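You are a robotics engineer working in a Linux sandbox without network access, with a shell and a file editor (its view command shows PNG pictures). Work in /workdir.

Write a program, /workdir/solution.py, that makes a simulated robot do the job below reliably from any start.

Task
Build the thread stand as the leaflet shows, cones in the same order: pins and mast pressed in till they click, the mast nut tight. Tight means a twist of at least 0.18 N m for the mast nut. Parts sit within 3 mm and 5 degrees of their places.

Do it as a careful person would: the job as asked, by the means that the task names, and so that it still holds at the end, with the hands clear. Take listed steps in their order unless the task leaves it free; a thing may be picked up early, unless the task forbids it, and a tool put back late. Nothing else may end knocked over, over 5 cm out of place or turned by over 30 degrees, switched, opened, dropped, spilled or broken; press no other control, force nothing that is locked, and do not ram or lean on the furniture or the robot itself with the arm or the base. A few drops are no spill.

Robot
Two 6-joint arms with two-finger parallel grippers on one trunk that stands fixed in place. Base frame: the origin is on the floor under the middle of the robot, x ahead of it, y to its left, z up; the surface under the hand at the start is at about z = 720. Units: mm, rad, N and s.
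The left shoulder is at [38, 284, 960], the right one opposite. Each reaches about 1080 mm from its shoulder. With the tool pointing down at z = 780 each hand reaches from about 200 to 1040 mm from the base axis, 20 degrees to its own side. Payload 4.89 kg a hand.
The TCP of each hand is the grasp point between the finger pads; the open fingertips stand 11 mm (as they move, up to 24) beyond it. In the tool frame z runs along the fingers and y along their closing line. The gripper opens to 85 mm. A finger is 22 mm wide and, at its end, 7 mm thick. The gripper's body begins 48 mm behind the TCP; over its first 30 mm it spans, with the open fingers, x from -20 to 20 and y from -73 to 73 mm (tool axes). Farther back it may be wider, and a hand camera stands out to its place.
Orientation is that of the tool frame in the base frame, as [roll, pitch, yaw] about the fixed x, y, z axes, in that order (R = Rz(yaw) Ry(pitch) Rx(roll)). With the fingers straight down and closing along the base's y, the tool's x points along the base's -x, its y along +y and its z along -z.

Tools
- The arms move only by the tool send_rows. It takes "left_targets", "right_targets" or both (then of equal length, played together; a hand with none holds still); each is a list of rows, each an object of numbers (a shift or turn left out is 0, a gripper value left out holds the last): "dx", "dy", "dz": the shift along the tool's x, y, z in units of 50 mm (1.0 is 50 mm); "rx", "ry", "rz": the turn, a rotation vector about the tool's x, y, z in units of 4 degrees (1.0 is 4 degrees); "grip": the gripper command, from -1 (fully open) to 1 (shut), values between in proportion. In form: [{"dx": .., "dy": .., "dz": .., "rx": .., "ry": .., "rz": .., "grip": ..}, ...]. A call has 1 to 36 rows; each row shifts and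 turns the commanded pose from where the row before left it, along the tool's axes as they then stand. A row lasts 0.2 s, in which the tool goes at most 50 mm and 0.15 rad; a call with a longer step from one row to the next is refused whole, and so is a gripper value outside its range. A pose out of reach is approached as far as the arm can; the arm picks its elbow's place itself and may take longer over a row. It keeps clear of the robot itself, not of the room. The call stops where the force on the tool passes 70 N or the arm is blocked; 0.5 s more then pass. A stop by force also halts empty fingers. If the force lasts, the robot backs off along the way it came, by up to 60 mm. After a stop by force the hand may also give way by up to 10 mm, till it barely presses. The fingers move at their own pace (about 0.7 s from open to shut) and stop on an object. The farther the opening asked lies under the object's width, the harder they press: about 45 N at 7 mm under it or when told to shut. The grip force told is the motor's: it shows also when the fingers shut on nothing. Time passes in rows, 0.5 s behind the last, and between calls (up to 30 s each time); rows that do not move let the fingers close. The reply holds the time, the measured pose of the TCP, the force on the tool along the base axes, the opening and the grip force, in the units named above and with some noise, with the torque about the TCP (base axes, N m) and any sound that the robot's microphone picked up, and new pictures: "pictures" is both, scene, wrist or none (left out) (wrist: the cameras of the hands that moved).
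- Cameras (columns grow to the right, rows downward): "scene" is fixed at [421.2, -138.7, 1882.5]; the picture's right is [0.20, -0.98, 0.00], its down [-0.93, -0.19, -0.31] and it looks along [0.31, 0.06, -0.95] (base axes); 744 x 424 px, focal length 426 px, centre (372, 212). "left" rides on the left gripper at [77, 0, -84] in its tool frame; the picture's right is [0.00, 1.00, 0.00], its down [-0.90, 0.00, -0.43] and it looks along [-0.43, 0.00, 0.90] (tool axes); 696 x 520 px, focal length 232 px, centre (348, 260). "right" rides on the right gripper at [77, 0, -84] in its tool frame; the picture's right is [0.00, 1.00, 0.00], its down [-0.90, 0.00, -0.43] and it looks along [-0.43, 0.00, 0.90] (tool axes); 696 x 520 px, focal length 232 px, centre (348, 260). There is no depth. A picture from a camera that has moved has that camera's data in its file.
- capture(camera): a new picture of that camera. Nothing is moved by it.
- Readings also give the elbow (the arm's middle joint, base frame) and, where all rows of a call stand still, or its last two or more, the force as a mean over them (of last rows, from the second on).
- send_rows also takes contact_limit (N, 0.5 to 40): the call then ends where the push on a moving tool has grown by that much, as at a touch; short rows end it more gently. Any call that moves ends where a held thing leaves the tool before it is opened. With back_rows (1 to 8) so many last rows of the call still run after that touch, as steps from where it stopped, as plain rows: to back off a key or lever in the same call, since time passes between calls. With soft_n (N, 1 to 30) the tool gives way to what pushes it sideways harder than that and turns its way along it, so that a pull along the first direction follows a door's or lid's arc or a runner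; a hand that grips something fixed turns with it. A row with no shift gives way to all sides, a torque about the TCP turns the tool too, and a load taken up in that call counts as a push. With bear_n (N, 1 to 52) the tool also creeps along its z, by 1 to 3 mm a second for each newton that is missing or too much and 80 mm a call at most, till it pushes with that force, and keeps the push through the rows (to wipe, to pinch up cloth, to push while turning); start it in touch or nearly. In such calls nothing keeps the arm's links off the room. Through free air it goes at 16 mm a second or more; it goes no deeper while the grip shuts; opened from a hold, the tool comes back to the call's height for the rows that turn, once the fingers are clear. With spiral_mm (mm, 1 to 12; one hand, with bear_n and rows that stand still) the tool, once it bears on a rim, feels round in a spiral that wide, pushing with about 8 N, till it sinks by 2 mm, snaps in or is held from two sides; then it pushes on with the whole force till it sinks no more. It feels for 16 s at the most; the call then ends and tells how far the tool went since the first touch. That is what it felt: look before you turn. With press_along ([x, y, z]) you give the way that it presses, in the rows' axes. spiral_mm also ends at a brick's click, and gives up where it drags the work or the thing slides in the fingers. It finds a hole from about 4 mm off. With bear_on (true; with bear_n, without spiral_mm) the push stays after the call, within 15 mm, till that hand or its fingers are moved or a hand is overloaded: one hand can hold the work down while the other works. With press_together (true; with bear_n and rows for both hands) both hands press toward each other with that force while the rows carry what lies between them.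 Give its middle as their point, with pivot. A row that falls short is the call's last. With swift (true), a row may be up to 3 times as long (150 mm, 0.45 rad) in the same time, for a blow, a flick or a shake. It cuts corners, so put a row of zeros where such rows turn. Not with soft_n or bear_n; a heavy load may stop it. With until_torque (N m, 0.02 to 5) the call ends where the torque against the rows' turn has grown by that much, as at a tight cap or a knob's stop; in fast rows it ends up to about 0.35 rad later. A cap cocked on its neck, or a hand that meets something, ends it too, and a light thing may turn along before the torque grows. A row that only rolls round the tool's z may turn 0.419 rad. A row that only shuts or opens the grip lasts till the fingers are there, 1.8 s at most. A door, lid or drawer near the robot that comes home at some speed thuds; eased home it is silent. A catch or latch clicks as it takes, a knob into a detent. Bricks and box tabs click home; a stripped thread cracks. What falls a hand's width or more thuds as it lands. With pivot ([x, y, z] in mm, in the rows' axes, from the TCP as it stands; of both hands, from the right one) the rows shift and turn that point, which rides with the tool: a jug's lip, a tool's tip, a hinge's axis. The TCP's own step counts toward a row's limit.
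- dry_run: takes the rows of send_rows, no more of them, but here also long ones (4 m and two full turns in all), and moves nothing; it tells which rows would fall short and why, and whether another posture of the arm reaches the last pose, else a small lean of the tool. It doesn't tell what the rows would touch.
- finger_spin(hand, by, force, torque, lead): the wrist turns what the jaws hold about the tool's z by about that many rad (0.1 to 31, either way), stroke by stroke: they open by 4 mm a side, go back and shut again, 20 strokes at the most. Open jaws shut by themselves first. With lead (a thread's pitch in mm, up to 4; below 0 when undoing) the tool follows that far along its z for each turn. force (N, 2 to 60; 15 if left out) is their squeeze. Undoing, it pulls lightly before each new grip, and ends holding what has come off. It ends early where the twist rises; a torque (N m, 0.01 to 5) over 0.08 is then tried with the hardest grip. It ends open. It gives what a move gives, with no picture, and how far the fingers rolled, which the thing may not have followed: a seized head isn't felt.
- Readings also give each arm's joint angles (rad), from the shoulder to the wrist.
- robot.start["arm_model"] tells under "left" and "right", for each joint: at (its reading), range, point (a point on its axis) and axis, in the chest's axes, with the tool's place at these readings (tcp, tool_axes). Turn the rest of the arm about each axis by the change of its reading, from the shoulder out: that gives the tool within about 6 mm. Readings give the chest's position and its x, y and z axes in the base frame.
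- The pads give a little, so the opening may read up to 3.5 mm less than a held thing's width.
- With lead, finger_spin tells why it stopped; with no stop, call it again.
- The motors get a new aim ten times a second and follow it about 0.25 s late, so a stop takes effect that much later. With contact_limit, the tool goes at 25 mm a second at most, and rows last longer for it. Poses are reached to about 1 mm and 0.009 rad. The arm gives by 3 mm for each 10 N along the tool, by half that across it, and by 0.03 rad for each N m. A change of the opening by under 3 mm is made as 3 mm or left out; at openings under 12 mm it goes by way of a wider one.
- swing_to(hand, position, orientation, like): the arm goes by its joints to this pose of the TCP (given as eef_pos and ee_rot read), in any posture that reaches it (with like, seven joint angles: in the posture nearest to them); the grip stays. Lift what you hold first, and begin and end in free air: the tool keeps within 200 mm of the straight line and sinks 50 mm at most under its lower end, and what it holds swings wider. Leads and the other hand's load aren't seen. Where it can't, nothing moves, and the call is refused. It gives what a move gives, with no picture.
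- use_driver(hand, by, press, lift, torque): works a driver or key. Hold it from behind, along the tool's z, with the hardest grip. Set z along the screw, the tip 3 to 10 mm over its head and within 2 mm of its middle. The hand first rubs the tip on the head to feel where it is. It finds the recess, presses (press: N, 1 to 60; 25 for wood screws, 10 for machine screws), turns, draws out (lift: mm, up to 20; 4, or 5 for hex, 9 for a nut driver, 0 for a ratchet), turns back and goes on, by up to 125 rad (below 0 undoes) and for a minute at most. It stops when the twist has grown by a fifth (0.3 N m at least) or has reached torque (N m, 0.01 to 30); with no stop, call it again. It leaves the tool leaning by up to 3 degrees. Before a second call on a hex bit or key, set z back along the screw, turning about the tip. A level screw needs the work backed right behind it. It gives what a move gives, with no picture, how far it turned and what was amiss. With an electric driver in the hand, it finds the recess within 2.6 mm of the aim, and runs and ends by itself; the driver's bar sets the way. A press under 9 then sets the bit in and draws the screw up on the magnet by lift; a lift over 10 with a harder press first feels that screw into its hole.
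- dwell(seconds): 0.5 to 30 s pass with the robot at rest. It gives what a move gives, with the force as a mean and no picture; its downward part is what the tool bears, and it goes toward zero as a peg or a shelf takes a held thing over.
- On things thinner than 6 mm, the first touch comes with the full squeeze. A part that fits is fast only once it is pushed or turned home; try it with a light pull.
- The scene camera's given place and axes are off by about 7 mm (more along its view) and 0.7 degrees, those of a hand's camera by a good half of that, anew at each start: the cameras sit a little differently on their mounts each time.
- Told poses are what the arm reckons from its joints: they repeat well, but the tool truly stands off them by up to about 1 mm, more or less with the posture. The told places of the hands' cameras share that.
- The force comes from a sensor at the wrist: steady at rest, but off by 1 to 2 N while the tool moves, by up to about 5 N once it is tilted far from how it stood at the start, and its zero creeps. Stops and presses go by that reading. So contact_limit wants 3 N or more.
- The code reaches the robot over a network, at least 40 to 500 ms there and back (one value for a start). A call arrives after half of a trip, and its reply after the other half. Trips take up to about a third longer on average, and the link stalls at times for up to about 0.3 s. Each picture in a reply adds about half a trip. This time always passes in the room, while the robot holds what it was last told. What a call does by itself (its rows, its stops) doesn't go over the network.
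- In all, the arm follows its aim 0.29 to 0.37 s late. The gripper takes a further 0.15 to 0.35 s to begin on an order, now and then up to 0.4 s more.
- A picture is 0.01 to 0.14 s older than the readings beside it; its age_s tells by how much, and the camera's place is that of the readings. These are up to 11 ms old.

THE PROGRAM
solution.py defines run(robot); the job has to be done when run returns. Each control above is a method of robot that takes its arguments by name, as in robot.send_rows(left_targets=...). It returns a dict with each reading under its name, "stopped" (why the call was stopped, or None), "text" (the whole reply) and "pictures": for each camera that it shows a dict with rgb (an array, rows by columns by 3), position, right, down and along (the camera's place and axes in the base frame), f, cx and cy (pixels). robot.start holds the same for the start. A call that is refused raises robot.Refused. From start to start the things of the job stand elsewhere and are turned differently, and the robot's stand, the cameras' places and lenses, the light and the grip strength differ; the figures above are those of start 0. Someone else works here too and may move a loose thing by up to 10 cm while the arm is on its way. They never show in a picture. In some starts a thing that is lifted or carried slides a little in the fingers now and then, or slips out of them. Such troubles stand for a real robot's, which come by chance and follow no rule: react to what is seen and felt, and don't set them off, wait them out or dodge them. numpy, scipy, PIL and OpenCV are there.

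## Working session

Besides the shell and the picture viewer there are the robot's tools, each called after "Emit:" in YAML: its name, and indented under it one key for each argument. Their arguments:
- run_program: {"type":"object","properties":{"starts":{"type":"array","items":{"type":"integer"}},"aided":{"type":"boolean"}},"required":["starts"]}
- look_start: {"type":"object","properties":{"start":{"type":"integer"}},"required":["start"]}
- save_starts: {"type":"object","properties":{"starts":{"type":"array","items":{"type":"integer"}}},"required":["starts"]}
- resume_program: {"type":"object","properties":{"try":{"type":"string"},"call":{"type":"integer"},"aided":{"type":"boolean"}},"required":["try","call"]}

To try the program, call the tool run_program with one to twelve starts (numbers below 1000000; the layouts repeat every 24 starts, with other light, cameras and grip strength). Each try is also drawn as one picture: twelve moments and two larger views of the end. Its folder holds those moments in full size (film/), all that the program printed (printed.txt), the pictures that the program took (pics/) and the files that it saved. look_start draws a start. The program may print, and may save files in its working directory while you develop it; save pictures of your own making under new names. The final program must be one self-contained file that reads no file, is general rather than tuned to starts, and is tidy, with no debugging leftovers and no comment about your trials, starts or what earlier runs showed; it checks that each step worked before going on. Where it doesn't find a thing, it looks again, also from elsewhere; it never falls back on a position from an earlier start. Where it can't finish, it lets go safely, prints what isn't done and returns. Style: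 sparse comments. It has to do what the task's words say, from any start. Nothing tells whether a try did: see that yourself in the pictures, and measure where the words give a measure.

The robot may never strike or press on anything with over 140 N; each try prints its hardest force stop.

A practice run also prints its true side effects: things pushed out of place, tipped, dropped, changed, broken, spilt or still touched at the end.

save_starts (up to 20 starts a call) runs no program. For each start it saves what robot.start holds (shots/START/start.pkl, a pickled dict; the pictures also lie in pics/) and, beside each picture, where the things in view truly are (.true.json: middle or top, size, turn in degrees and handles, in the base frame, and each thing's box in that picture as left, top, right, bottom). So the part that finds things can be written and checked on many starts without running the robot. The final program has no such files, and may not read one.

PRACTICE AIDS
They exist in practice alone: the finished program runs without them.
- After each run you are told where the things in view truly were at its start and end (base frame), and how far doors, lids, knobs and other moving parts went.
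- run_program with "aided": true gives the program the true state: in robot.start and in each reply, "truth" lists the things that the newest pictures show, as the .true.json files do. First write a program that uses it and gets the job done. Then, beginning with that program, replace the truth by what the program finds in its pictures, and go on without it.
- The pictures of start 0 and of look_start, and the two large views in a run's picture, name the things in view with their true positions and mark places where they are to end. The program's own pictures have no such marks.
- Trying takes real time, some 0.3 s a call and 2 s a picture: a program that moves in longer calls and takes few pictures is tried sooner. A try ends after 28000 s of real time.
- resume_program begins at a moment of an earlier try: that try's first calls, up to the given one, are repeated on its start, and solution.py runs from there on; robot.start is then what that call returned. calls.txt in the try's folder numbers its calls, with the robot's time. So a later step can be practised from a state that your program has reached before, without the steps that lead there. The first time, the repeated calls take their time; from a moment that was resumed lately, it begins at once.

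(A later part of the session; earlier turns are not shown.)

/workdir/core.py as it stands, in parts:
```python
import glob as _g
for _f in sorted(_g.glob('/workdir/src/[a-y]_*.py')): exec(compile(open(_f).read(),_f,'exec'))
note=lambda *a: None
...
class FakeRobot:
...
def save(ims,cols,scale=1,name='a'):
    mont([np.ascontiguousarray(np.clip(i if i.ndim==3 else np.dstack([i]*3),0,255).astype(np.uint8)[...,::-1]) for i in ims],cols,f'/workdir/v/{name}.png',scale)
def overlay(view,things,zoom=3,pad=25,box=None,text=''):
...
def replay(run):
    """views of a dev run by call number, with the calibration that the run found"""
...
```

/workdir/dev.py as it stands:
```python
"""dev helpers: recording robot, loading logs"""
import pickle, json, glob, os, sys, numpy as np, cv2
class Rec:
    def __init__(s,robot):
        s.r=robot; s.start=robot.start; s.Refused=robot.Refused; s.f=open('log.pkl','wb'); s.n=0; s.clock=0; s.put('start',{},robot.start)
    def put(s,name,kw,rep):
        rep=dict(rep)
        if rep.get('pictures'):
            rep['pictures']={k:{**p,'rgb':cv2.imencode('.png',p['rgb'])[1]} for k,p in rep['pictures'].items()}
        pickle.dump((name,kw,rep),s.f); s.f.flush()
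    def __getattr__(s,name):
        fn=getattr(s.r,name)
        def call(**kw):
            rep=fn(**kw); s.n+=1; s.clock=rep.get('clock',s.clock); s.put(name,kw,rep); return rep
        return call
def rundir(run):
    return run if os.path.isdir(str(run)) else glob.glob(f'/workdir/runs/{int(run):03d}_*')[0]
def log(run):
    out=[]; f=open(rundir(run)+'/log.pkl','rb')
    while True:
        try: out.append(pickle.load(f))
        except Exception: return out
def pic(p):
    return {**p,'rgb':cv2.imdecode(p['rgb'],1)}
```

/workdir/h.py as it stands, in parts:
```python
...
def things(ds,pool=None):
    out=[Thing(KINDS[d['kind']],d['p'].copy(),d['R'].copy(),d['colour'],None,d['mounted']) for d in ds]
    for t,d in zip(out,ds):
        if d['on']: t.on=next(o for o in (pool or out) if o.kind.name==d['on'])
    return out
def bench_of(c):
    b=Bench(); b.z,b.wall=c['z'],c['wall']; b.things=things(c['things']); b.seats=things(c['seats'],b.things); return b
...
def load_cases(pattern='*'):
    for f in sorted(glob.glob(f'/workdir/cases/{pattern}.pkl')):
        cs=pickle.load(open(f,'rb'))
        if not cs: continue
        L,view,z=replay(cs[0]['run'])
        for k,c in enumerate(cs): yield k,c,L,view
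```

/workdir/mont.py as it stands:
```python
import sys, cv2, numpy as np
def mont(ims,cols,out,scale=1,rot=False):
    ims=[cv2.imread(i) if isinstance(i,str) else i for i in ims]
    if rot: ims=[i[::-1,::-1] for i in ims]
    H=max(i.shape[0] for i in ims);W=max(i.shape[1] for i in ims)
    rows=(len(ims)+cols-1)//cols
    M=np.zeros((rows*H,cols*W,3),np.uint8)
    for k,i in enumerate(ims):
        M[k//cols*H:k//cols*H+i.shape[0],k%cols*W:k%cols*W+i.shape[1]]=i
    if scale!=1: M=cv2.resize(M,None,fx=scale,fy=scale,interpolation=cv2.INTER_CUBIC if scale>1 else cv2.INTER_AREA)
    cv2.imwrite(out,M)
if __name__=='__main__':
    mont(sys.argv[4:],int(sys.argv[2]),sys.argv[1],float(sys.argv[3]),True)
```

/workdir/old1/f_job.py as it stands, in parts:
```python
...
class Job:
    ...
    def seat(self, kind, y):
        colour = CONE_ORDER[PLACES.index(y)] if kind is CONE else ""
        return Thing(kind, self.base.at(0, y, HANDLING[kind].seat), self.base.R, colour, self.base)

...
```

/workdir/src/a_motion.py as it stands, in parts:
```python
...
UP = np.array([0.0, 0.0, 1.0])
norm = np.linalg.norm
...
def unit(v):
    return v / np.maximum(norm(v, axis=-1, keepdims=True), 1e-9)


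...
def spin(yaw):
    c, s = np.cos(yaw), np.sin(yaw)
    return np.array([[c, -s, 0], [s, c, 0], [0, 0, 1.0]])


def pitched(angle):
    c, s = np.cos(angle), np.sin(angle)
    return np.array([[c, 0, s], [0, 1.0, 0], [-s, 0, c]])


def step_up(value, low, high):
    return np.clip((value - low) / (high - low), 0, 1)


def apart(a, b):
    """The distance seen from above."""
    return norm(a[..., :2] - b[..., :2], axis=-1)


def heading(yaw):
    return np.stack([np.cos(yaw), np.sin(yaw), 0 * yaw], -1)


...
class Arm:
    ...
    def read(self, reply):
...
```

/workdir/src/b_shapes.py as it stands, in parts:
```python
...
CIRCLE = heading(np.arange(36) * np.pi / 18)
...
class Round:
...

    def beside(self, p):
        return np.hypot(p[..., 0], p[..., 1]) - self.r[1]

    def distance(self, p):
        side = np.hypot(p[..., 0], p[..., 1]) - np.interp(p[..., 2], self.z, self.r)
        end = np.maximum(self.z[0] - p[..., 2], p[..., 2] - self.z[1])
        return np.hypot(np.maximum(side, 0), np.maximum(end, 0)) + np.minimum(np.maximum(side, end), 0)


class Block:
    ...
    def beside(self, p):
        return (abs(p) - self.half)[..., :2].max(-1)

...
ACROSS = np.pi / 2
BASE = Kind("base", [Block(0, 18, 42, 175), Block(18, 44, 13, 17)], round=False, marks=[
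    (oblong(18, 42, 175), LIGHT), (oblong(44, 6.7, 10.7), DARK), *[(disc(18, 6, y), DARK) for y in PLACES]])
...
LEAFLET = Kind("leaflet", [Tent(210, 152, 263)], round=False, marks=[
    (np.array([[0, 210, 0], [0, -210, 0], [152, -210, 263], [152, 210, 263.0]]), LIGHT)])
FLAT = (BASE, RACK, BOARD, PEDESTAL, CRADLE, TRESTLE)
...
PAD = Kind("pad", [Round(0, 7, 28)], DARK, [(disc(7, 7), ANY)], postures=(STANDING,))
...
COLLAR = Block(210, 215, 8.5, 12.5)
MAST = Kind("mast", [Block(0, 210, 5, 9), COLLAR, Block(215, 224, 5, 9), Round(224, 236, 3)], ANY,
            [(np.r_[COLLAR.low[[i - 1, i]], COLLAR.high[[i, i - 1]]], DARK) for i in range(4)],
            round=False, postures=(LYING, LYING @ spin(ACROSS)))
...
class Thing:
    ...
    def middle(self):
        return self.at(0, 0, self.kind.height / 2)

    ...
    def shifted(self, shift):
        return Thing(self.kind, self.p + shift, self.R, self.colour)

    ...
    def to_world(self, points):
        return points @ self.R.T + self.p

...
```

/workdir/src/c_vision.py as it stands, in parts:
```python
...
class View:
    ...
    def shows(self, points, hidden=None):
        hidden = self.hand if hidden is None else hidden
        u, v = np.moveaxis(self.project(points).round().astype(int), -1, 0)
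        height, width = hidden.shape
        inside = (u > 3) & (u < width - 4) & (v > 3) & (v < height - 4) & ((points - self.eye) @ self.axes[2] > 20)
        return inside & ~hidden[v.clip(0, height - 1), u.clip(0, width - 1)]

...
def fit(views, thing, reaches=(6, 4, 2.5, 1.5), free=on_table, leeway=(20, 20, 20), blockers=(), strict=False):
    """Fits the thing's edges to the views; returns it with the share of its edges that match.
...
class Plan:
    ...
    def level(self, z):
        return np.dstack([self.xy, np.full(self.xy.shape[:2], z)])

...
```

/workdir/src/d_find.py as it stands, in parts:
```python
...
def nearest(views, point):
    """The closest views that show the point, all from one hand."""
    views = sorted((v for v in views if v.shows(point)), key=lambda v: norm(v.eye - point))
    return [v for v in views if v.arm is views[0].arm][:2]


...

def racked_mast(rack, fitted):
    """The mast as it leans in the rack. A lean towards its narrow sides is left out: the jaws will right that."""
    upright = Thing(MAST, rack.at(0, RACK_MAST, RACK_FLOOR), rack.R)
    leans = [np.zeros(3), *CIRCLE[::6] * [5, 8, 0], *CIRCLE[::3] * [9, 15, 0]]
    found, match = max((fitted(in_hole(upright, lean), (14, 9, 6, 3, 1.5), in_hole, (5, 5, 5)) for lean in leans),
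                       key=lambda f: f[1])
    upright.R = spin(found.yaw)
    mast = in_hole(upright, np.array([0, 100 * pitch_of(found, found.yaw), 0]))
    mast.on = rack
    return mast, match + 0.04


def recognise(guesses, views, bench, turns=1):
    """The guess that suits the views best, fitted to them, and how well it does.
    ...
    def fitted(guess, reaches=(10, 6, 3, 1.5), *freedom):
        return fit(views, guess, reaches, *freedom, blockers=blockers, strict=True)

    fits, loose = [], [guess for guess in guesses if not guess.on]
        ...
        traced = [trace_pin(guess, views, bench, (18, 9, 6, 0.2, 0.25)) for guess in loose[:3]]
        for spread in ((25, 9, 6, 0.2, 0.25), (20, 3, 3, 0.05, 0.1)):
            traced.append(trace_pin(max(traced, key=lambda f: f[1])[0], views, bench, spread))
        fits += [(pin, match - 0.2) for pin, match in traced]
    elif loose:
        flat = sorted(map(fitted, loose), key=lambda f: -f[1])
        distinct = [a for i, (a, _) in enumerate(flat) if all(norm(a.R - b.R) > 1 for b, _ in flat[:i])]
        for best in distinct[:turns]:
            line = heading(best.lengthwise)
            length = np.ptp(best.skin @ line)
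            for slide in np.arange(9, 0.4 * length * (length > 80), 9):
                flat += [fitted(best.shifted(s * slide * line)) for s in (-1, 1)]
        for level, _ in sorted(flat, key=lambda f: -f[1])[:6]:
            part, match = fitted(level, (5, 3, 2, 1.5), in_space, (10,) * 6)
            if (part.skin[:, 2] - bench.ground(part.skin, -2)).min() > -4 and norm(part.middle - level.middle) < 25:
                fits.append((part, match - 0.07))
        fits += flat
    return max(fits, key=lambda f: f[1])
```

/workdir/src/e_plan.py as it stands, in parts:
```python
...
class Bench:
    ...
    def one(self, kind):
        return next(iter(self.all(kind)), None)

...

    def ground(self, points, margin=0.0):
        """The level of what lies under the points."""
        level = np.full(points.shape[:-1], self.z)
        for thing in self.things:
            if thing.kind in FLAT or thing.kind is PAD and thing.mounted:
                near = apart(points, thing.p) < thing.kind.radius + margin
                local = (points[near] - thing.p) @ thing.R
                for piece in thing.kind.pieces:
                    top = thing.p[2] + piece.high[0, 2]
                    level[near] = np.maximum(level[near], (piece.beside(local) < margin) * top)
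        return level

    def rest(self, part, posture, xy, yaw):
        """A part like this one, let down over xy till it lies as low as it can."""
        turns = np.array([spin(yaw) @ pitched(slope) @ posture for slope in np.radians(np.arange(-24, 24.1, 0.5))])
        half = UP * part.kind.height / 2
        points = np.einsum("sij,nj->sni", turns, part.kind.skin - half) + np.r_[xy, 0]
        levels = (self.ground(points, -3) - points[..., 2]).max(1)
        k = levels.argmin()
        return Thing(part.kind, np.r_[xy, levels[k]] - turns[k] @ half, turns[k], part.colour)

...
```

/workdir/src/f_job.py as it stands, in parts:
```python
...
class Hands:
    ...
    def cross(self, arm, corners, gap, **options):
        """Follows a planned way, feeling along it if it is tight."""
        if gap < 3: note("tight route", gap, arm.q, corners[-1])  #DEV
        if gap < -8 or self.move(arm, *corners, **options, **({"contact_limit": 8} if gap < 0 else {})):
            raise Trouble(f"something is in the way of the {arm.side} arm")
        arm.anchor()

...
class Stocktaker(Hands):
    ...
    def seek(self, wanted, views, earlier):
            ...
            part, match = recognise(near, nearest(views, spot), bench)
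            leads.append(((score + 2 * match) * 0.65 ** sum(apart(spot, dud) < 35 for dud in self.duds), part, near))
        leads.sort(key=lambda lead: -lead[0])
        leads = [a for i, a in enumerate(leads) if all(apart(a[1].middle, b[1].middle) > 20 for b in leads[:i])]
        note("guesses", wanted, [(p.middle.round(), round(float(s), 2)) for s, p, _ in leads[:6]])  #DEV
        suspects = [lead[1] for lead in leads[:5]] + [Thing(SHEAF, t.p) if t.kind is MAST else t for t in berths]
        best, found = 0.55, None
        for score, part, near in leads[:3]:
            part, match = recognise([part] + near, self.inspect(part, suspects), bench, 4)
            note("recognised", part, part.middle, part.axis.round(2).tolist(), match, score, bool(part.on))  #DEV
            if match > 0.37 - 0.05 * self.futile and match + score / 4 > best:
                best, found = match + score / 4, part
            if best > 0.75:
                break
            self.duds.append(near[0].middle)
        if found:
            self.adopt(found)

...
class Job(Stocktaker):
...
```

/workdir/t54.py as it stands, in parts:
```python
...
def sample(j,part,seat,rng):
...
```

```bash
cd /workdir && python - <<'E'
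import re
def sub(f,a,b,n=1):
    s=open(f).read(); assert s.count(a)>=1,(f,a); open(f,'w').write(s.replace(a,b) if n==0 else s.replace(a,b,n))
sub('src/b_shapes.py','''    def beside(self, p):
        return np.hypot(p[..., 0], p[..., 1]) - self.r[1]
''','''    def roof(self, p, margin):
        """The height of its top over the points, or 0 beside it."""
        return (np.hypot(p[..., 0], p[..., 1]) < self.r[1] + margin) * self.z[1]
''')
sub('src/b_shapes.py','''    def beside(self, p):
        return (abs(p) - self.half)[..., :2].max(-1)
''','''    def roof(self, p, margin):
        return ((abs(p) - self.half)[..., :2].max(-1) < margin) * self.z_top
''')
sub('src/b_shapes.py','''    def distance(self, p):
        face = (p''','''    def roof(self, p, margin):
        return (abs(p[..., 1]) < self.half_y + margin) * np.maximum(p[..., 0] + margin, 0) * self.height / self.depth

    def distance(self, p):
        face = (p''')
sub('src/e_plan.py','''    def ground(self, points, margin=0.0):''','''    def ground(self, points, margin=0.0, kinds=FLAT):''')
sub('src/e_plan.py','''            if thing.kind in FLAT or thing.kind is PAD and thing.mounted:''','''            if thing.kind in kinds or thing.kind is PAD and thing.mounted:''')
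sub('src/e_plan.py','''                    top = thing.p[2] + piece.high[0, 2]
                    level[near] = np.maximum(level[near], (piece.beside(local) < margin) * top)
''','''                    roof = piece.roof(local, margin)
                    level[near] = np.maximum(level[near], (roof > 0) * (thing.p[2] + roof))
''')
sub('src/e_plan.py','''        turns = np.array([spin(yaw) @ pitched(slope) @ posture for slope in np.radians(np.arange(-24, 24.1, 0.5))])
''','''        steepest = 45 if part.kind.radius > 140 else 24
        slopes = np.radians(np.arange(-steepest, steepest + 0.1, 0.5))
        turns = np.array([spin(yaw) @ pitched(slope) @ posture for slope in slopes])
''')
sub('src/e_plan.py','''(self.ground(points, -3) - points''','''(self.ground(points, -3, FLAT + (LEAFLET,)) - points''')
sub('src/d_find.py','''            line = heading(best.lengthwise)
            length = np.ptp(best.skin @ line)
            for slide in np.arange(9, 0.4 * length * (length > 80), 9):
                flat += [fitted(best.shifted(s * slide * line)) for s in (-1, 1)]
''','''            yaw = best.lengthwise
            length = np.ptp(best.skin @ heading(yaw))
            for slide in np.arange(9, 0.4 * length * (length > 80), 9):
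                spots = [best.middle + s * slide * heading(yaw) for s in (-1, 1)]
                flat += [fitted(bench.rest(best, spin(-yaw) @ best.R, spot[:2], yaw)) for spot in spots]
''')
E
cat > t56.py <<'E'
# close recognition of a logged inspection, listing the candidates; argv: pattern case
from h import *
import sys,core
cv2.setNumThreads(1)
for k,c,L,view in load_cases(sys.argv[1]):
    if len(sys.argv)<3: print(k,c['n'],c['wanted']['kind'],[(things([{**t,'on':None}])[0].middle.round(),ids) for t,ids in c['inspections']],c['adopted'] and things([{**c['adopted'],'on':None}])[0].middle.round()); continue
E
OMP_NUM_THREADS=1 python t56.py 029_start164; OMP_NUM_THREADS=1 python t56.py 029_start165 | cut -c1-300
```

```text
0 124 nut [(array([742.,  34., 733.]), [128, 131, 134])] [741.  35. 733.]
1 516 mast [(array([967.,  43., 727.]), [520])] [947.  33. 727.]
2 738 mast [(array([899., 238., 727.]), [742, 745, 748])] [899. 237. 727.]
3 804 mast [(array([980.,   9., 727.]), [808])] [981.   9. 727.]
4 907 nut [(array([739.,  38., 733.]), [911, 914])] [742.  35. 733.]
5 967 nut [(array([742.,  32., 734.]), [970, 973, 977])] [743.  34. 733.]
6 1027 nut [(array([732., 216., 733.]), [1031, 1034, 1037])] [732. 217. 733.]
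7 1093 nut [(array([709., 275., 727.]), [1097, 1100, 1103]), (array([798.,  17., 971.]), [1107, 1110, 1113])] None
8 1139 nut [(array([632., 255., 727.]), [1143, 1146, 1149])] [632. 255. 727.]
0 358 cone [(array([885., 237., 778.]), [362, 365, 368])] [884. 237. 778.]
1 508 mast [(array([ 823., -122.,  741.]), [511, 514, 517]), (array([ 908., -118.,  743.]), [521, 524, 527]), (array([ 876., -367.,  844.]), [531, 534, 537])] None
2 564 mast [(array([ 943., -225.,  727.]), [567, 570, 574]), (array([ 958., -249.,  731.]), [578, 581, 585]), (array([781., -67., 745.]), [589, 592, 595])] [ 962. -160.  731.]
3 634 mast [(array([ 876., -367.,  844.]), [637, 640, 643]), (array([747., -30., 857.]), [647, 650, 653])] None
4 680 mast [(array([ 944., -224.,  727.]), [683, 686, 690]), (array([714., -87., 750.]), [694, 697, 700]), (array([785., -46., 748.]), [705, 708, 712])] None
5 750 mast [(array([ 876., -366.,  844.]), [753, 756, 759]), (array([747., -30., 857.]), [763, 766, 769])] None
6 796 mast [(array([710.,  27., 749.]), [799, 802, 806]), (array([1108., -537.,  727.]), [810]), (array([1069., -510.,  727.]), [814])] None
7 853 mast [(array([ 877., -367.,  844.]), [856, 859, 862]), (array([747., -30., 857.]), [866, 869, 872])] None
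8 899 mast [(array([713., -87., 750.]), [903, 906, 909]), (array([ 976., -489.,  727.]), [913, 916, 919]), (array([ 950., -369.,  731.]), [923, 927, 931])] None
9 970 mast [(array([ 876., -367.,  844.]), [973, 976, 979]), (array([747., -30., 857.]), [983, 986, 989])] None
10 1016 mast [(array([ 944., -224.,  727.]), [1019, 1022, 1026]), (array([713., -87., 750.]), [1030, 1033, 1036]), (array([ 924., -298.,  731.]), [1040, 1043, 1047])] None
```

```bash
cd /workdir && cat > t56.py <<'E'
# seek on a logged case with the logged inspections; argv: pattern cases...; draws the result
from h import *
import sys,core,os
cv2.setNumThreads(1)
ims=[]
for k,c,L,view in load_cases(sys.argv[1]):
    if sys.argv[2:] and str(k) not in sys.argv[2:] or os.environ.get('KIND',c['wanted']['kind'])!=c['wanted']['kind']: continue
    b=bench_of(c); j=Job(FakeRobot(L[0][2])); j.bench=b; j.stock=things(c['stock']); j.base=b.one(BASE)
    wanted=[s for s in b.seats if s.kind.name==c['wanted']['kind'] and s.colour==c['wanted']['colour']][0]
    views=[view(i) for i in c['views']]; earlier=[view(i) for i in c['earlier']]; used=[]
    def inspect(t,*_):
        lead,ids=min(c['inspections'],key=lambda x:apart(things([{**x[0],'on':None}])[0].middle,t.middle))
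        d=apart(things([{**lead,'on':None}])[0].middle,t.middle)
        used[:]=[view(i) for i in ids] if d<70 else nearest(views,t.middle); return list(used)
    def note(*a):
        if a[0]=='guesses': print(c['run'],k,'leads',[(p.tolist(),s) for p,s in a[2][:4]])
        if a[0]=='recognised': print('   rec',a[2].round(),a[3],round(a[4],2),flush=True)
    def adopt(p):
        print('   ADOPT',p.middle.round(),p.R.round(2).tolist()); ims.extend(overlay(v,[p],420,30) for v in used[:3])
    core.note=note; j.inspect=inspect; j.adopt=adopt
    t0=time.time(); j.seek(wanted,views,earlier); print('   ',round(time.time()-t0),'s')
if ims: save(ims,3)
E
export OMP_NUM_THREADS=1; python t56.py 029_start164 1 > e1.log & python t56.py 029_start165 1; wait; cat e1.log
```

```text
029_start165 1 leads [([900.0, -116.0, 775.0], 2.22), ([852.0, -120.0, 750.0], 1.42), ([877.0, -367.0, 844.0], 1.21), ([747.0, -30.0, 857.0], 1.08)]
   rec [ 898. -116.  770.] [-0.91, -0.06, -0.4] 0.48
   ADOPT [ 898. -116.  770.] [[0.4, 0.07, -0.91], [0.03, -1.0, -0.06], [-0.92, -0.0, -0.4]]
    62 s
029_start164 1 leads [([967.0, 44.0, 727.0], 2.24), ([938.0, 30.0, 733.0], 1.93), ([911.0, 16.0, 740.0], 1.81), ([825.0, -77.0, 750.0], 1.15)]
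   rec [946.  39. 745.] [-0.9, -0.42, 0.14] 0.81
   ADOPT [946.  39. 745.] [[0.43, 0.13, -0.9], [-0.91, 0.06, -0.42], [-0.0, 0.99, 0.14]]
    56 s
```

View /workdir/v/a.png

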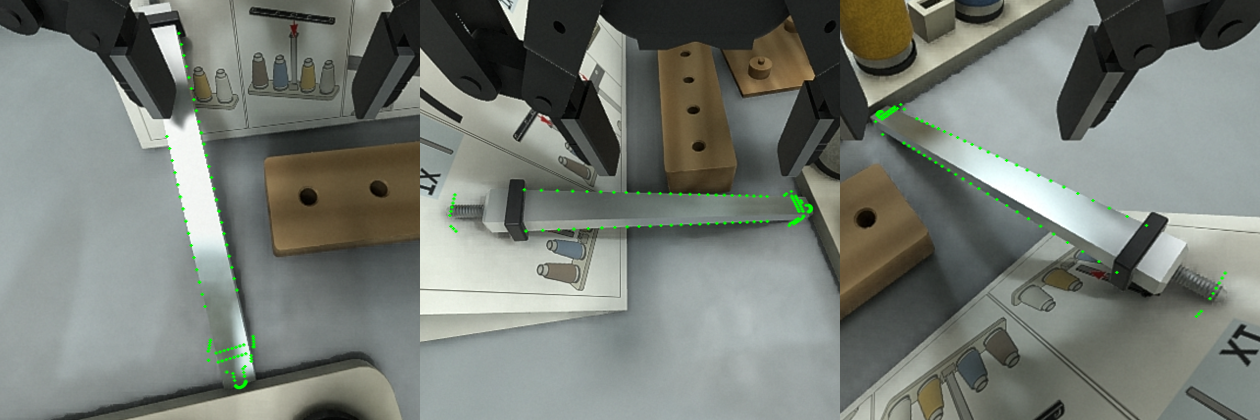

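```bash
cd /workdir && python - <<'E'
def sub(f,a,b,n=1):
    s=open(f).read(); assert s.count(a)>=1,(f,a); open(f,'w').write(s.replace(a,b) if n==0 else s.replace(a,b,n))
sub('src/d_find.py','''def racked_mast(rack, fitted):''','''def collar_seen(mast, views):
    """How black the pictures are where the mast's collar should be; 0.5 if none shows that place."""
    faces = mast.to_world(COLLAR.middle + CIRCLE[::9] * COLLAR.half)
    spots = [(view, faces[norm(faces - view.eye, axis=1).argmin()]) for view in views]
    lights = [np.mean(view.sample(view.rgb, spot[None, None]) / view.arm.table_colour)
              for view, spot in spots if view.shows(spot)]
    return np.mean(1 - step_up(np.array(lights), 0.4, 0.65)) if lights else 0.5


def racked_mast(rack, fitted):''')
sub('src/d_find.py','''        return fit(views, guess, reaches, *freedom, blockers=blockers, strict=True)
''','''        found, match = fit(views, guess, reaches, *freedom, blockers=blockers, strict=True)
        return found, match * (0.6 + 0.5 * collar_seen(found, views) if found.kind is MAST else 1)
''')
E
export OMP_NUM_THREADS=1; python t56.py 029_start164 1 2 3 > e1.log & sleep 1; python t56.py 029_start165 1 2; wait; cat e1.log
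```

```text
029_start165 1 leads [([883.0, -117.0, 770.0], 1.83), ([747.0, -30.0, 857.0], 1.15), ([891.0, -370.0, 842.0], 1.15), ([749.0, -122.0, 763.0], 0.97)]
   rec [ 896. -115.  776.] [0.93, 0.0, 0.36] 0.35
   rec [747. -30. 857.] [0.0, 0.0, 1.0] 0.45
   rec [ 874. -368.  844.] [0.03, -0.01, 1.0] 0.21
   ADOPT [747. -30. 857.] [[1.0, -0.0, 0.0], [0.0, 1.0, 0.0], [0.0, 0.0, 1.0]]
    93 s
029_start165 2 leads [([912.0, -284.0, 753.0], 1.93), ([914.0, -257.0, 753.0], 1.73), ([874.0, -366.0, 844.0], 1.53), ([712.0, 13.0, 749.0], 1.19)]
   rec [ 933. -290.  727.] [0.1, -0.99, 0.02] 0.15
   rec [ 913. -254.  753.] [0.03, -0.98, 0.21] 0.19
   rec [ 874. -366.  844.] [0.02, 0.0, 1.0] 0.5
   ADOPT [ 874. -366.  844.] [[1.0, -0.09, 0.02], [0.09, 1.0, 0.0], [-0.02, -0.0, 1.0]]
    106 s
029_start164 1 leads [([967.0, 44.0, 727.0], 2.23), ([911.0, 16.0, 740.0], 1.96), ([872.0, -6.0, 741.0], 1.41), ([820.0, -209.0, 745.0], 0.88)]
   rec [946.  39. 745.] [-0.9, -0.42, 0.14] 0.69
   ADOPT [946.  39. 745.] [[0.43, 0.13, -0.9], [-0.91, 0.06, -0.42], [-0.0, 0.99, 0.14]]
    58 s
029_start164 2 leads [([898.0, 238.0, 727.0], 1.74), ([897.0, 173.0, 727.0], 0.68), ([897.0, 270.0, 736.0], 0.64), ([853.0, 84.0, 751.0], 0.59)]
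   rec [899. 237. 727.] [-0.01, -1.0, 0.02] 0.63
   ADOPT [899. 237. 727.] [[-0.0, 1.0, -0.01], [-0.02, -0.01, -1.0], [-1.0, 0.0, 0.02]]
    70 s
029_start164 3 leads [([981.0, 9.0, 727.0], 2.41), ([925.0, -22.0, 733.0], 1.31), ([950.0, -5.0, 733.0], 1.0), ([881.0, -45.0, 740.0], 0.87)]
   rec [981.   9. 727.] [0.87, 0.49, 0.02] 0.66
   ADOPT [981.   9. 727.] [[0.02, -0.49, 0.87], [0.01, 0.87, 0.49], [-1.0, 0.0, 0.02]]
    32 s
```

```bash
cd /workdir && cat > t57.py <<'E'
from h import *
import sys,core,os
cv2.setNumThreads(1)
def mast(mid,axis,roll=0):
    axis=unit(np.array(axis,float)); side=unit(np.cross(UP,axis)) if abs(axis[2])<.99 else np.array([0,1.,0])
    R=np.c_[np.cross(side,axis),side,axis]@spin(roll); return Thing(MAST,np.array(mid)-118*axis,R)
ims=[]
L,view,z=replay('029_start164')
for m in (mast([946,39,745],[-.9,-.42,.14],ACROSS),mast([967,44,727],[.88,.47,.02])):
    v=view(520); f,s=fit([v],m,(3,1.5),strict=True); print(s,collar_seen(f,[v]),f.middle); ims.append(overlay(v,[f],420,60))
L,view,z=replay('029_start165')
m=mast([898,-116,770],[.91,.06,.4]); vs=[view(i) for i in (521,524,527)]
f,s=fit(vs,m,(10,6,3,1.5),in_space,(10,)*6,strict=True); print(s,[collar_seen(f,[v]) for v in vs],f.middle,f.axis); ims.append(overlay(vs[1],[f],420,30))
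m=mast([874,-366,844],[0,0,1]); vs=[view(i) for i in (531,534,537)]
print([collar_seen(m,[v]) for v in vs]); ims+=[overlay(v,[m],420,30) for v in vs]
save(ims,3)
E
OMP_NUM_THREADS=1 python t57.py
```

```text
0.7151488404587867 0.5 [946.48  38.86 745.  ]
0.4992986432085604 1.0 [967.51  44.06 727.  ]
0.764224342200249 [np.float32(0.9201695), np.float32(1.0), np.float32(1.0)] [ 898.86 -115.96  770.76] [0.91 0.06 0.4 ]
[np.float32(0.0), np.float32(0.35756576), np.float32(0.0)]
```

View /workdir/v/a.png

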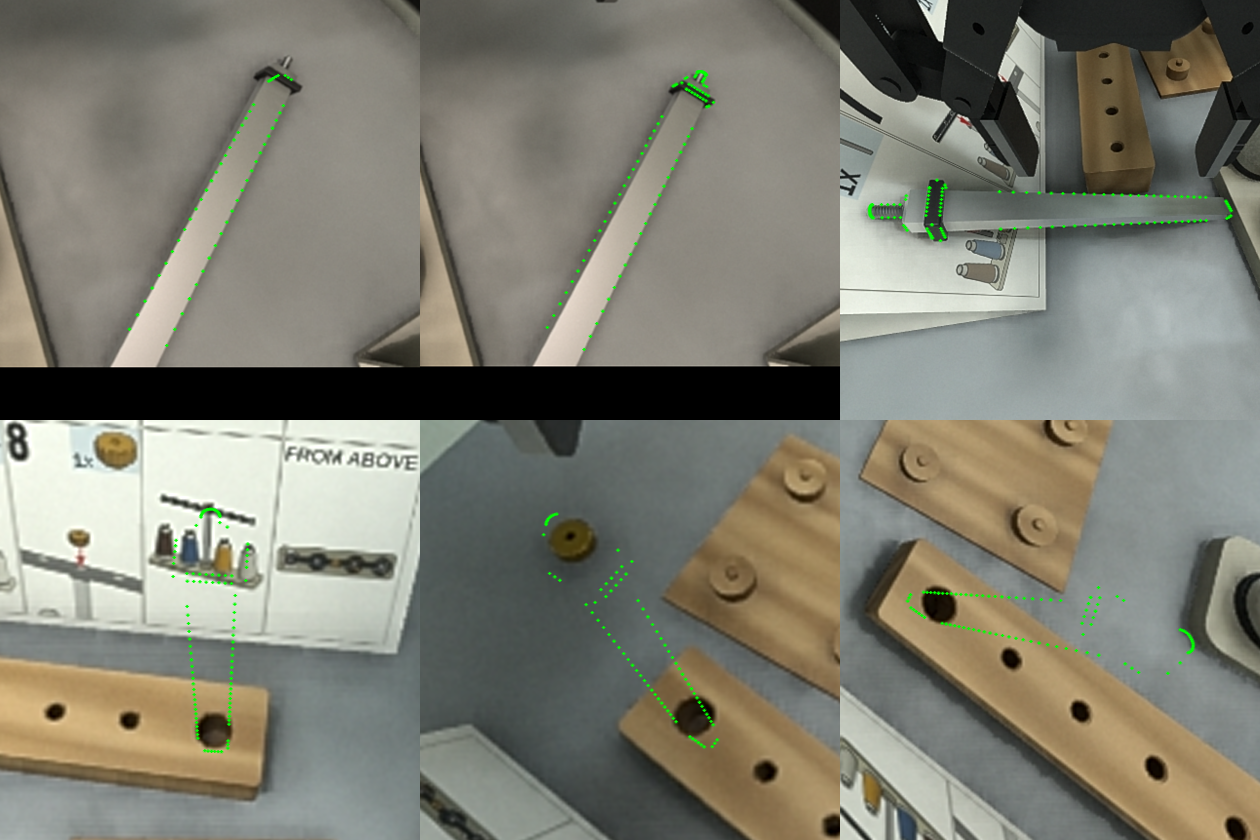

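```bash
cd /workdir && python - <<'E'
def sub(f,a,b,n=1):
    s=open(f).read(); assert s.count(a)>=1,(f,a); open(f,'w').write(s.replace(a,b) if n==0 else s.replace(a,b,n))
sub('src/d_find.py','''should be; 0.5 if none shows that place."""''','''should be."""''')
sub('src/d_find.py','''if lights else 0.5''','''if lights else 0.0''')
sub('src/d_find.py','''match * (0.6 + 0.5 * collar_seen''','''match * (0.6 + 0.4 * collar_seen''')
sub('src/d_find.py','''        for level, _ in sorted(flat, key=lambda f: -f[1])[:6]:
            part, match = fitted(level, (5, 3, 2, 1.5), in_space, (10,) * 6)
''','''        for (level, _), reach in itertools.product(sorted(flat, key=lambda f: -f[1])[:6], (5, 11)):
            part, match = fitted(level, (reach, 0.6 * reach, 2.5, 1.5), in_space, (10,) * 6)
''')
sub('src/f_job.py','''            part, match = recognise([part] + near, self.inspect(part, suspects), bench, 4)
''','''            close = self.inspect(part, suspects)
            if len(close) < 2:
                close += nearest(views, part.middle)[:1]
            part, match = recognise([part] + near, close, bench, 4)
''')
E
export OMP_NUM_THREADS=1; python t56.py 029_start164 1 2 3 > e1.log & sleep 1; python t56.py 029_start165 1 ;  python t56.py 025_start135 ; wait; cat e1.log
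```

```text
029_start165 1 leads [([883.0, -117.0, 770.0], 1.69), ([891.0, -370.0, 842.0], 1.09), ([747.0, -30.0, 857.0], 1.08), ([852.0, -120.0, 750.0], 0.97)]
   rec [ 899. -116.  771.] [0.91, 0.06, 0.4] 0.65
   ADOPT [ 899. -116.  771.] [[0.4, -0.08, 0.91], [0.05, 1.0, 0.06], [-0.92, 0.02, 0.4]]
    81 s
025_start135 0 leads [([716.0, 142.0, 740.0], 2.07), ([798.0, 25.0, 765.0], 0.09), ([797.0, -85.0, 765.0], -0.0), ([797.0, -165.0, 765.0], -0.1)]
   rec [717. 143. 740.] [0.0, 0.0, 1.0] 0.81
   ADOPT [717. 143. 740.] [[-0.99, -0.15, 0.0], [0.15, -0.99, 0.0], [0.0, 0.0, 1.0]]
    14 s
025_start135 1 leads [([823.0, 23.0, 752.0], 0.92), ([929.0, -468.0, 843.0], 0.86), ([825.0, -107.0, 750.0], 0.85), ([824.0, -77.0, 752.0], 0.85)]
   rec [817.  -6. 752.] [0.01, 1.0, 0.02] 0.19
   rec [ 929. -468.  843.] [0.1, 0.02, 0.99] 0.69
   ADOPT [ 929. -468.  843.] [[0.97, -0.21, 0.1], [0.21, 0.98, 0.02], [-0.1, 0.0, 0.99]]
    51 s
025_start135 2 leads [([927.0, -469.0, 844.0], 1.41), ([950.0, -387.0, 731.0], 1.41), ([966.0, -451.0, 750.0], 1.09), ([840.0, -200.0, 743.0], 1.07)]
   rec [ 927. -471.  844.] [0.08, -0.01, 1.0] 0.5
   ADOPT [ 927. -471.  844.] [[0.99, 0.09, 0.08], [-0.09, 1.0, -0.01], [-0.08, -0.0, 1.0]]
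    42 s
025_start135 3 leads [([905.0, -473.0, 843.0], 1.16), ([790.0, 24.0, 763.0], 0.76), ([817.0, -158.0, 755.0], 0.68), ([743.0, 51.0, 760.0], 0.65)]
   rec [ 905. -473.  843.] [-0.1, -0.02, 0.99] 0.62
   ADOPT [ 905. -473.  843.] [[0.98, -0.2, -0.1], [0.2, 0.98, -0.02], [0.1, -0.0, 0.99]]
    28 s
029_start164 1 leads [([967.0, 44.0, 727.0], 2.09), ([911.0, 16.0, 740.0], 1.81), ([872.0, -6.0, 741.0], 1.34), ([825.0, -77.0, 750.0], 0.87)]
   rec [968.  44. 727.] [0.88, 0.48, 0.02] 0.6
   ADOPT [968.  44. 727.] [[0.02, -0.48, 0.88], [0.01, 0.88, 0.48], [-1.0, 0.0, 0.02]]
    107 s
029_start164 2 leads [([898.0, 238.0, 727.0], 1.74), ([897.0, 173.0, 727.0], 0.68), ([899.0, 264.0, 731.0], 0.65), ([853.0, 84.0, 751.0], 0.59)]
   rec [899. 237. 727.] [-0.01, -1.0, 0.02] 0.59
   ADOPT [899. 237. 727.] [[-0.0, 1.0, -0.01], [-0.02, -0.01, -1.0], [-1.0, 0.0, 0.02]]
    87 s
029_start164 3 leads [([981.0, 9.0, 727.0], 2.25), ([925.0, -22.0, 733.0], 1.26), ([950.0, -5.0, 733.0], 1.0), ([881.0, -45.0, 740.0], 0.87)]
   rec [981.   9. 727.] [0.87, 0.49, 0.02] 0.66
   ADOPT [981.   9. 727.] [[0.02, -0.49, 0.87], [0.01, 0.87, 0.49], [-1.0, 0.0, 0.02]]
    39 s
```

```bash
cd /workdir && cat t54.py; cat t8.py | head -40
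```

```text
# planner sweep over random resting poses. argv: kinds(comma) n layouts...
from t8 import *
import core,os
cv2.setNumThreads(1)
K={k.name:k for k in PARTS}
class Fin(Exception): pass
def at(arm,q): arm.q=q.copy(); arm.aim=q.copy(); arm.p=q[:3].copy(); arm.R=tool_axes(q)
def staged(i,kind,rng):
    j=job(i); b=j.bench
    for a in j.arms: a.table=720; a.jaws=lambda w:None; at(a,j.station(a,HOME))
    for m in j.missing(): b.seats.remove(m)
    n=sum(s.kind is kind for s in b.seats); k=rng.integers(n)
    while True:
        s=b.seats[0]; part=next(t for t in b.loose(s.kind) if str(t)==str(s)); b.things.remove(part)
        if s.kind is kind:
            if k==0: return j,part,s
            k-=1
        b.fill(s)
def sample(j,part,seat,rng):
    b=j.bench; kind=part.kind
    for _ in range(300):
        u=rng.uniform(0,1); post=kind.postures[rng.integers(len(kind.postures))]
        xy=part.p[:2]*(1-u)+seat.p[:2]*u+rng.normal(size=2)*(50 if kind in(MAST,GUIDE,PAD) else 75)
        t=b.rest(part,post,xy,rng.uniform(-np.pi,np.pi)); sk=t.skin
        if sk[:,0].max()>b.wall or sk[:,0].min()<400 or abs(sk[:,1]).max()>620: continue
        slope=abs(np.arcsin((t.R@post.T)[2,0]))
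        if slope>(0.3 if kind in(MAST,GUIDE,PIN,PAD) else .05): continue
        if min(o.distance(sk+UP).min() for o in b.things if not(o.kind in FLAT))>0 and min(o.distance(sk+UP*.5).min() for o in b.things if o.kind in FLAT)>-3: return t
def solve(j,t):
    b=j.bench; out=[]; b.things.append(t); j.strays.append(t); j.prepared_for=t.kind
    def pick(way):
        arm=way.arm; arm.width=way.hold[0].opening
        for a in j.arms: at(a,j.station(a,HOME))
        g=b.route(arm,backed_off(way.q,70),arm.width)[2]
        if g<0: out.append(f'RGAP{g:.0f}')
        at(arm,way.q); arm.width=way.hold[0].width
        arm.held,arm.hold=as_held(way.part,way.hold[0],arm),way.hold; b.things.remove(way.part); at(arm,moved(way.q,UP*b.rise(way.part))); j.c=way.cost
    def put(way,h):
        arm=way.arm; g=b.low_route(arm,holding(arm,way.part,way.q[3],h))[1]
        if g<0: out.append(f'GAP{g:.0f}')
        arm.held=None
    def put_down(way): put(way,25); b.things.append(way.part); j.strays.append(way.part); out.append(f'aside({way.part.kind.name[:2]} {j.c+way.cost:.0f})')
    def mount(arm):
        way=cheapest(w for s in b.seats if str(s)==str(arm.held) for w in b.ways(arm,s,[arm.hold],True))
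        put(way,SEATS[way.part.kind].hover); out.append(f'ok{j.c+way.cost:.0f}'); raise Fin
    def shove(part):
        shoves=[s for arm in j.arms for s in b.shoves(arm,part)]
        way,stroke=min(shoves,key=lambda s:s[0].cost,default=(Way(np.inf),None))
        if way.cost==np.inf: return False
        b.things.remove(part); post=min(part.kind.postures,key=lambda p:min(norm(spin(y)@p-part.R) for y in np.radians(np.arange(0,360,5))))
        n=part.shifted(stroke*(1-12/norm(stroke))); n.p[2]+=b.ground(n.skin).max()-n.skin[:,2].min()
        b.things.append(n); j.strays.append(n); out.append(f'shove{norm(stroke):.0f}'); return True
    j.pick,j.put_down,j.mount,j.shove=pick,put_down,mount,shove
    try:
        for n in range(6): j.step()
        out.append('FAIL loop')
    except Fin: pass
    except Trouble as e: out.append('FAIL')
    return ' '.join(out)
def make(i,name,seed):
    rng=np.random.default_rng([i,seed,len(name),ord(name[0])]); j,part,seat=staged(i,K[name],rng); return j,sample(j,part,seat,rng)
def one(a):
    j,t=make(*a); t0=time.time()
    if t is None: return f'{a} none'
    d=f'{a} {(t.middle-j.base.p).round()} at {t.middle[:2].round()} ax{t.axis.round(1)} y{t.R[2,1]:.0f}'
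    return f'{d} -> {solve(j,t)} {time.time()-t0:.0f}s'
if __name__=='__main__':
    if os.environ.get('CASES'): jobs=eval(os.environ['CASES'])
    else: jobs=[(i,name,s) for name in sys.argv[1].split(',') for i in ([int(a) for a in sys.argv[3:]] or range(24)) for s in range(int(sys.argv[2]))]
    with Pool(2) as p:
        for l in p.imap(one,jobs): print(l,flush=True)
from core import *
import sys
from multiprocessing import Pool
W=pickle.load(open('worlds.pkl','rb'))
start=dev.log(11)[0][2]
def job(i):
    w=W[i]; j=Job(FakeRobot(start)); b=j.bench; T=lambda k,n:[Thing(k,p.copy(),R,c) for p,R,c in w[n]]
    b.z=w['base'][0][0][2]; b.put(j.base,T(BASE,'base')[0])
    b.things=[j.base]+T(RACK,'rack')+T(LEAFLET,'leaflet')+T(GUIDE,'guide')+T(PAD,'pad')[:4]+T(HOLDER,'holder')[:4]+T(NUT,'nut')[:1]
    leaf=b.one(LEAFLET); b.wall=1115; g=b.one(GUIDE)
    b.things+=[c for c in T(CONE,'cone') if leaf.distance(c.p)>20][:4]+pad_board(b.all(PAD),b.z)
    b.things+=[Thing(CRADLE,g.at(0,0,-18),g.R)]+[Thing(TRESTLE,g.at(0,y,-18),g.R) for y in (-82,82)]
    r=b.one(RACK); b.things+=j.rack_places(PIN,r)+j.rack_places(MAST,r)
    arms,V,_=calibrated(24+i); j.views=V['left'][:4]+V['right'][:4]; j.stock=[1]
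    return j
def sim(i):
    j=job(i); b=j.bench; out=[]; t0=time.time(); gaps=[]
    def at(arm,q): arm.q=q.copy(); arm.aim=q.copy(); arm.p=q[:3].copy(); arm.R=tool_axes(q)
    def route(arm,goal,w):
        if arm.held:
            t=time.time(); c,gap=b.low_route(arm,goal); h=[arm.held.carried(q[:3],tool_axes(q)).to_world(arm.held.kind.skin)[:,2].min()-b.z for q in c]
            out.append(f'(n{len(c)} h{np.median(h):.0f}-{max(h):.0f} g{gap:.0f} {time.time()-t:.0f}s)')
        else: a,d,gap=b.route(arm,goal,w)
        gaps.append(gap); at(arm,goal)
        if gap<5: out.append(f'GAP{gap:.0f}')
    def pick(way):
        arm=way.arm; 
        for o in j.arms:
            if o is not arm and o.aim[2]<1050: route(o,j.station(o,HOME),o.width)
        arm.width=way.hold[0].opening; route(arm,backed_off(way.q,70),arm.width); at(arm,way.q); arm.width=way.hold[0].width
        arm.held,arm.hold=as_held(way.part,way.hold[0],arm),way.hold; b.things.remove(way.part); at(arm,moved(way.q,UP*b.rise(way.part))); j.c=way.cost
    def put(way,h):
        arm=way.arm; route(arm,holding(arm,way.part,way.q[3],h),arm.width); q=holding(arm,way.part,way.q[3],0); arm.held=None; arm.width+=12; at(arm,withdrawn(q,b.way_out(way.part)))
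    def put_down(way): put(way,20); b.things.append(way.part); out.append(f'[{way.part.kind.name}>{way.part.p[:2].round()} {j.c+way.cost:.0f}]')
    def mount(arm):
        way=cheapest(w for s in b.seats if str(s)==str(arm.held) for w in b.ways(arm,s,[arm.hold],True))
        put(way,SEATS[way.part.kind].hover); b.fill(way.part); out.append(f'{way.part.kind.name[:2]}{arm.side[0]}{np.degrees(way.q[4]):.0f}/{j.c+way.cost:.0f}')
    j.pick,j.put_down,j.mount=pick,put_down,mount
    j.grasp=lambda way:out.append('DRAG'); j.move=lambda *a,**k:None; j.review=lambda:None
    for a in j.arms: a.table=720; a.jaws=lambda w:None; at(a,j.station(a,HOME))
```

```bash
cd /workdir && cat > t58.py <<'E'
# planner on masts fallen towards the leaflet
import t54
from t54 import *
def sample(j,part,seat,rng):
    b=j.bench; leaf=b.one(LEAFLET)
    for _ in range(3000):
        u=rng.uniform(0,1); post=MAST.postures[rng.integers(2)]; yaw=rng.normal()*.5
        foot=part.p*(1-u)+seat.p*u+rng.normal(size=3)*35
        t=b.rest(part,post,(foot+110*heading(yaw))[:2],yaw); sk=t.skin
        if sk[:,0].max()>b.wall or t.axis[2]<0.15 or leaf.distance(sk).min()>1 or t.axis[2]>.7: continue
        if min(o.distance(sk+UP).min() for o in b.things if o.kind not in FLAT+(LEAFLET,))>0 and min(o.distance(sk+UP*.5).min() for o in b.things if o.kind in FLAT)>-3 and (sk[:,2]-b.ground(sk)).min()<2: return t
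t54.sample=sample
if __name__=='__main__':
    with Pool(2) as p:
        for l in p.imap(one,[(i,'mast',0) for i in range(24)]): print(l,flush=True)
E
OMP_NUM_THREADS=1 timeout 570 python t58.py
```

```text
(0, 'mast', 0) [ 215. -301.  117.] at [1011. -380.] ax[ 0.8 -0.1  0.6] y1 -> aside(ma 7) ok9 20s
(1, 'mast', 0) [ 161. -274.   68.] at [ 907. -354.] ax[0.9 0.3 0.4] y1 -> aside(ma 7) ok9 12s
(2, 'mast', 0) [ 200. -346.  103.] at [ 996. -278.] ax[ 0.8 -0.1  0.6] y0 -> ok18 1s
(3, 'mast', 0) [ 214. -394.  113.] at [1011. -474.] ax[0.8 0.1 0.6] y0 -> ok19 2s
(4, 'mast', 0) [136. -87.  53.] at [932. -67.] ax[1.  0.  0.3] y0 -> aside(ma 8) ok3 11s
(5, 'mast', 0) [ 179. -335.  102.] at [ 976. -315.] ax[ 0.8 -0.2  0.6] y0 -> ok18 2s
(6, 'mast', 0) [ 151. -190.   53.] at [ 896. -219.] ax[ 0.9 -0.1  0.4] y0 -> ok4 1s
(7, 'mast', 0) [ 201. -424.   98.] at [ 947. -354.] ax[ 0.7 -0.5  0.5] y0 -> ok16 2s
(8, 'mast', 0) [ 168. -142.   74.] at [ 915. -222.] ax[0.9 0.3 0.4] y1 -> aside(ma 7) ok9 16s
(9, 'mast', 0) [ 179. -288.   96.] at [ 926. -217.] ax[ 0.8 -0.4  0.5] y0 -> ok7 1s
(10, 'mast', 0) [ 186. -125.   74.] at [ 933. -206.] ax[0.8 0.2 0.6] y0 -> ok4 1s
(11, 'mast', 0) [ 225. -239.  121.] at [1021. -269.] ax[0.8 0.  0.6] y0 -> ok19 1s
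(12, 'mast', 0) [ 171. -383.   78.] at [ 868. -513.] ax[0.9 0.3 0.4] y0 -> ok3 1s
(13, 'mast', 0) [ 171. -356.   69.] at [ 967. -486.] ax[ 0.8 -0.6  0.3] y1 -> aside(ma 7) ok9 12s
(14, 'mast', 0) [ 213. -107.   83.] at [1009.  -87.] ax[ 0.6 -0.4  0.7] y0 -> aside(ma 12) ok3 14s
(15, 'mast', 0) [ 134. -288.   58.] at [ 930. -318.] ax[0.9 0.  0.3] y0 -> aside(ma 8) ok3 12s
(16, 'mast', 0) [ 165. -329.   87.] at [ 963. -411.] ax[ 0.9 -0.1  0.5] y1 -> aside(ma 7) ok9 20s
(17, 'mast', 0) [ 139. -142.   52.] at [ 935. -122.] ax[ 0.9 -0.3  0.2] y1 -> aside(ma 7) ok9 8s
(18, 'mast', 0) [ 225. -247.  126.] at [1022. -176.] ax[ 0.7 -0.   0.7] y0 -> ok20 1s
(19, 'mast', 0) [177. -70.  68.] at [ 924. -150.] ax[ 0.8 -0.4  0.5] y1 -> aside(ma 7) ok9 8s
(20, 'mast', 0) [ 155. -152.   51.] at [ 951. -132.] ax[ 0.7 -0.6  0.4] y1 -> aside(ma 7) ok9 18s
(21, 'mast', 0) [ 197. -251.   99.] at [ 944. -281.] ax[ 0.8 -0.5  0.4] y1 -> aside(ma 7) ok9 10s
(22, 'mast', 0) [ 131. -203.   41.] at [ 878. -185.] ax[ 0.9 -0.2  0.3] y1 -> aside(ma 7) ok9 11s
(23, 'mast', 0) [ 152. -305.   63.] at [ 999. -335.] ax[ 0.9 -0.1  0.4] y0 -> aside(ma 7) ok3 11s
```

```bash
cd /workdir && export OMP_NUM_THREADS=1; (KIND=guide timeout 560 python t32.py '0[12][0-9]_*' > e1.log 2>&1 &) ; KIND=cone timeout 560 python t32.py '0[12][0-9]_*' > e2.log 2>&1; sleep 5; cut -c1-200 e1.log e2.log
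```

```text
t95 0  guide [180] leads 2.51@5 1.36@189 1.32@189 1.01@80 rec 0.48@79 t0 ADOPT@79.3 43s
113 5  guide [0] leads 2.64@1 1.42@189 1.20@79 -0.25@244 rec 0.94@1 t0 ADOPT@0.5 44s
113 6  guide [0] leads 2.76@0 1.32@81 1.23@80 -0.15@344 rec 0.97@1 t0 ADOPT@0.9 62s
113 7  guide [0] leads 2.61@1 1.43@190 1.31@190 -0.30@244 rec 0.99@0 t0 ADOPT@0.3 46s
123 1  guide [0] leads 2.51@1 1.36@82 1.28@79 1.10@190 -0.07@239 rec 0.99@1 t0 ADOPT@1.2 93s
101 1 blue cone [0] leads 2.33@1 0.79@37 0.76@43 0.54@43 0.35@200 rec 0.87@1 t0 ADOPT@1.3 20s
101 2 yellow cone [0] leads 2.07@1 0.70@51 0.44@258 0.33@188 0.19@110 rec 0.88@1 t0 ADOPT@1.0 17s
101 3 white cone [73] leads 1.86@1 1.17@48 1.00@79 0.94@109 0.73@42 rec 0.70@2 t73 ADOPT@1.6 23s
101 7 white cone [80] leads 2.29@2 0.98@53 0.31@236 0.21@92 rec 0.62@2 t80 ADOPT@2.3 22s
104 0 blue cone [96] leads 2.35@2 0.47@40 0.44@231 0.43@296 -0.16@156 rec 0.66@1 t96 ADOPT@1.1 21s
104 1 blue cone [96] leads 2.30@1 0.55@41 0.46@40 0.27@387 0.23@309 rec 0.58@1 t96 ADOPT@1.2 38s
104 2 yellow cone [0] leads 2.38@1 0.64@43 0.60@46 0.31@489 0.30@409 rec 0.86@1 t0 ADOPT@0.9 25s
104 3 brown cone [0] leads 2.38@0 0.73@40 0.73@45 0.72@53 0.63@40 rec 0.84@1 t0 ADOPT@1.0 23s
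104 5 brown cone [0] leads 2.40@1 0.98@37 0.70@50 0.24@274 -0.16@95 rec 0.84@1 t0 ADOPT@1.3 21s
104 6 white cone [0] leads 2.23@1 0.43@74 0.31@116 0.21@381 rec 0.73@1 t0 ADOPT@0.7 19s
113 0 yellow cone [0] leads 1.00@57 0.87@37 0.81@11 0.68@56 0.60@215 rec 0.89@1 t0 ADOPT@0.8 21s
113 1 brown cone [0] leads 2.39@0 0.95@45 0.92@31 0.59@108 0.26@80 rec 0.89@0 t0 ADOPT@0.4 20s
113 2 white cone [67] leads 2.14@5 1.04@28 0.66@56 0.61@56 0.56@96 rec 0.73@2 t67 ADOPT@1.7 59s
113 3 blue cone [0] leads 2.36@1 0.97@42 0.81@41 0.69@106 0.66@58 rec 0.81@1 t0 ADOPT@0.8 39s
123 0 blue cone [0] leads 2.10@1 0.73@47 0.54@47 0.20@589 0.16@480 rec 0.87@1 t0 ADOPT@1.4 19s
```

```bash
cd /workdir && export OMP_NUM_THREADS=1; python t56.py 019_start95 0 | cut -c1-200; cp v/a.png v/b.png;  sed 's#/workdir/src/#/workdir/old7/#' core.py > tmp/core.py; cp t56.py h.py tmp/; cd tmp && PYTHONPATH=/workdir/tmp:/workdir python t56.py 019_start95 0 | cut -c1-200; rm -f core.py h.py t56.py
```

```text
019_start95 0 leads [([778.0, 1.0, 730.0], 2.51), ([774.0, -188.0, 730.0], 1.36), ([782.0, 190.0, 728.0], 1.32), ([776.0, -79.0, 730.0], 1.01)]
   rec [776. -78. 726.] [0.01, 0.0, 1.0] 0.48
   ADOPT [776. -78. 726.] [[-1.0, -0.02, 0.01], [0.02, -1.0, 0.0], [0.01, 0.0, 1.0]]
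    60 sTraceback (most recent call last):
  File "/workdir/tmp/t56.py", line 2, in <module>
    from h import *
  File "/workdir/tmp/h.py", line 1, in <module>
    from core import *
  File "/workdir/tmp/core.py", line 2, in <module>
    for _f in sorted(_g.glob('/workdir/old7/[a-y]_*.py')): exec(compile(open(_f).read(),_f,'exec'))
                                                           ~~~~^^^^^^^^^^^^^^^^^^^^^^^^^^^^^^^^^^^^
  File "/workdir/old7/a_motion.py", line 7, in <module>
    import cv2
ModuleNotFoundError: No module named 'cv2'
```

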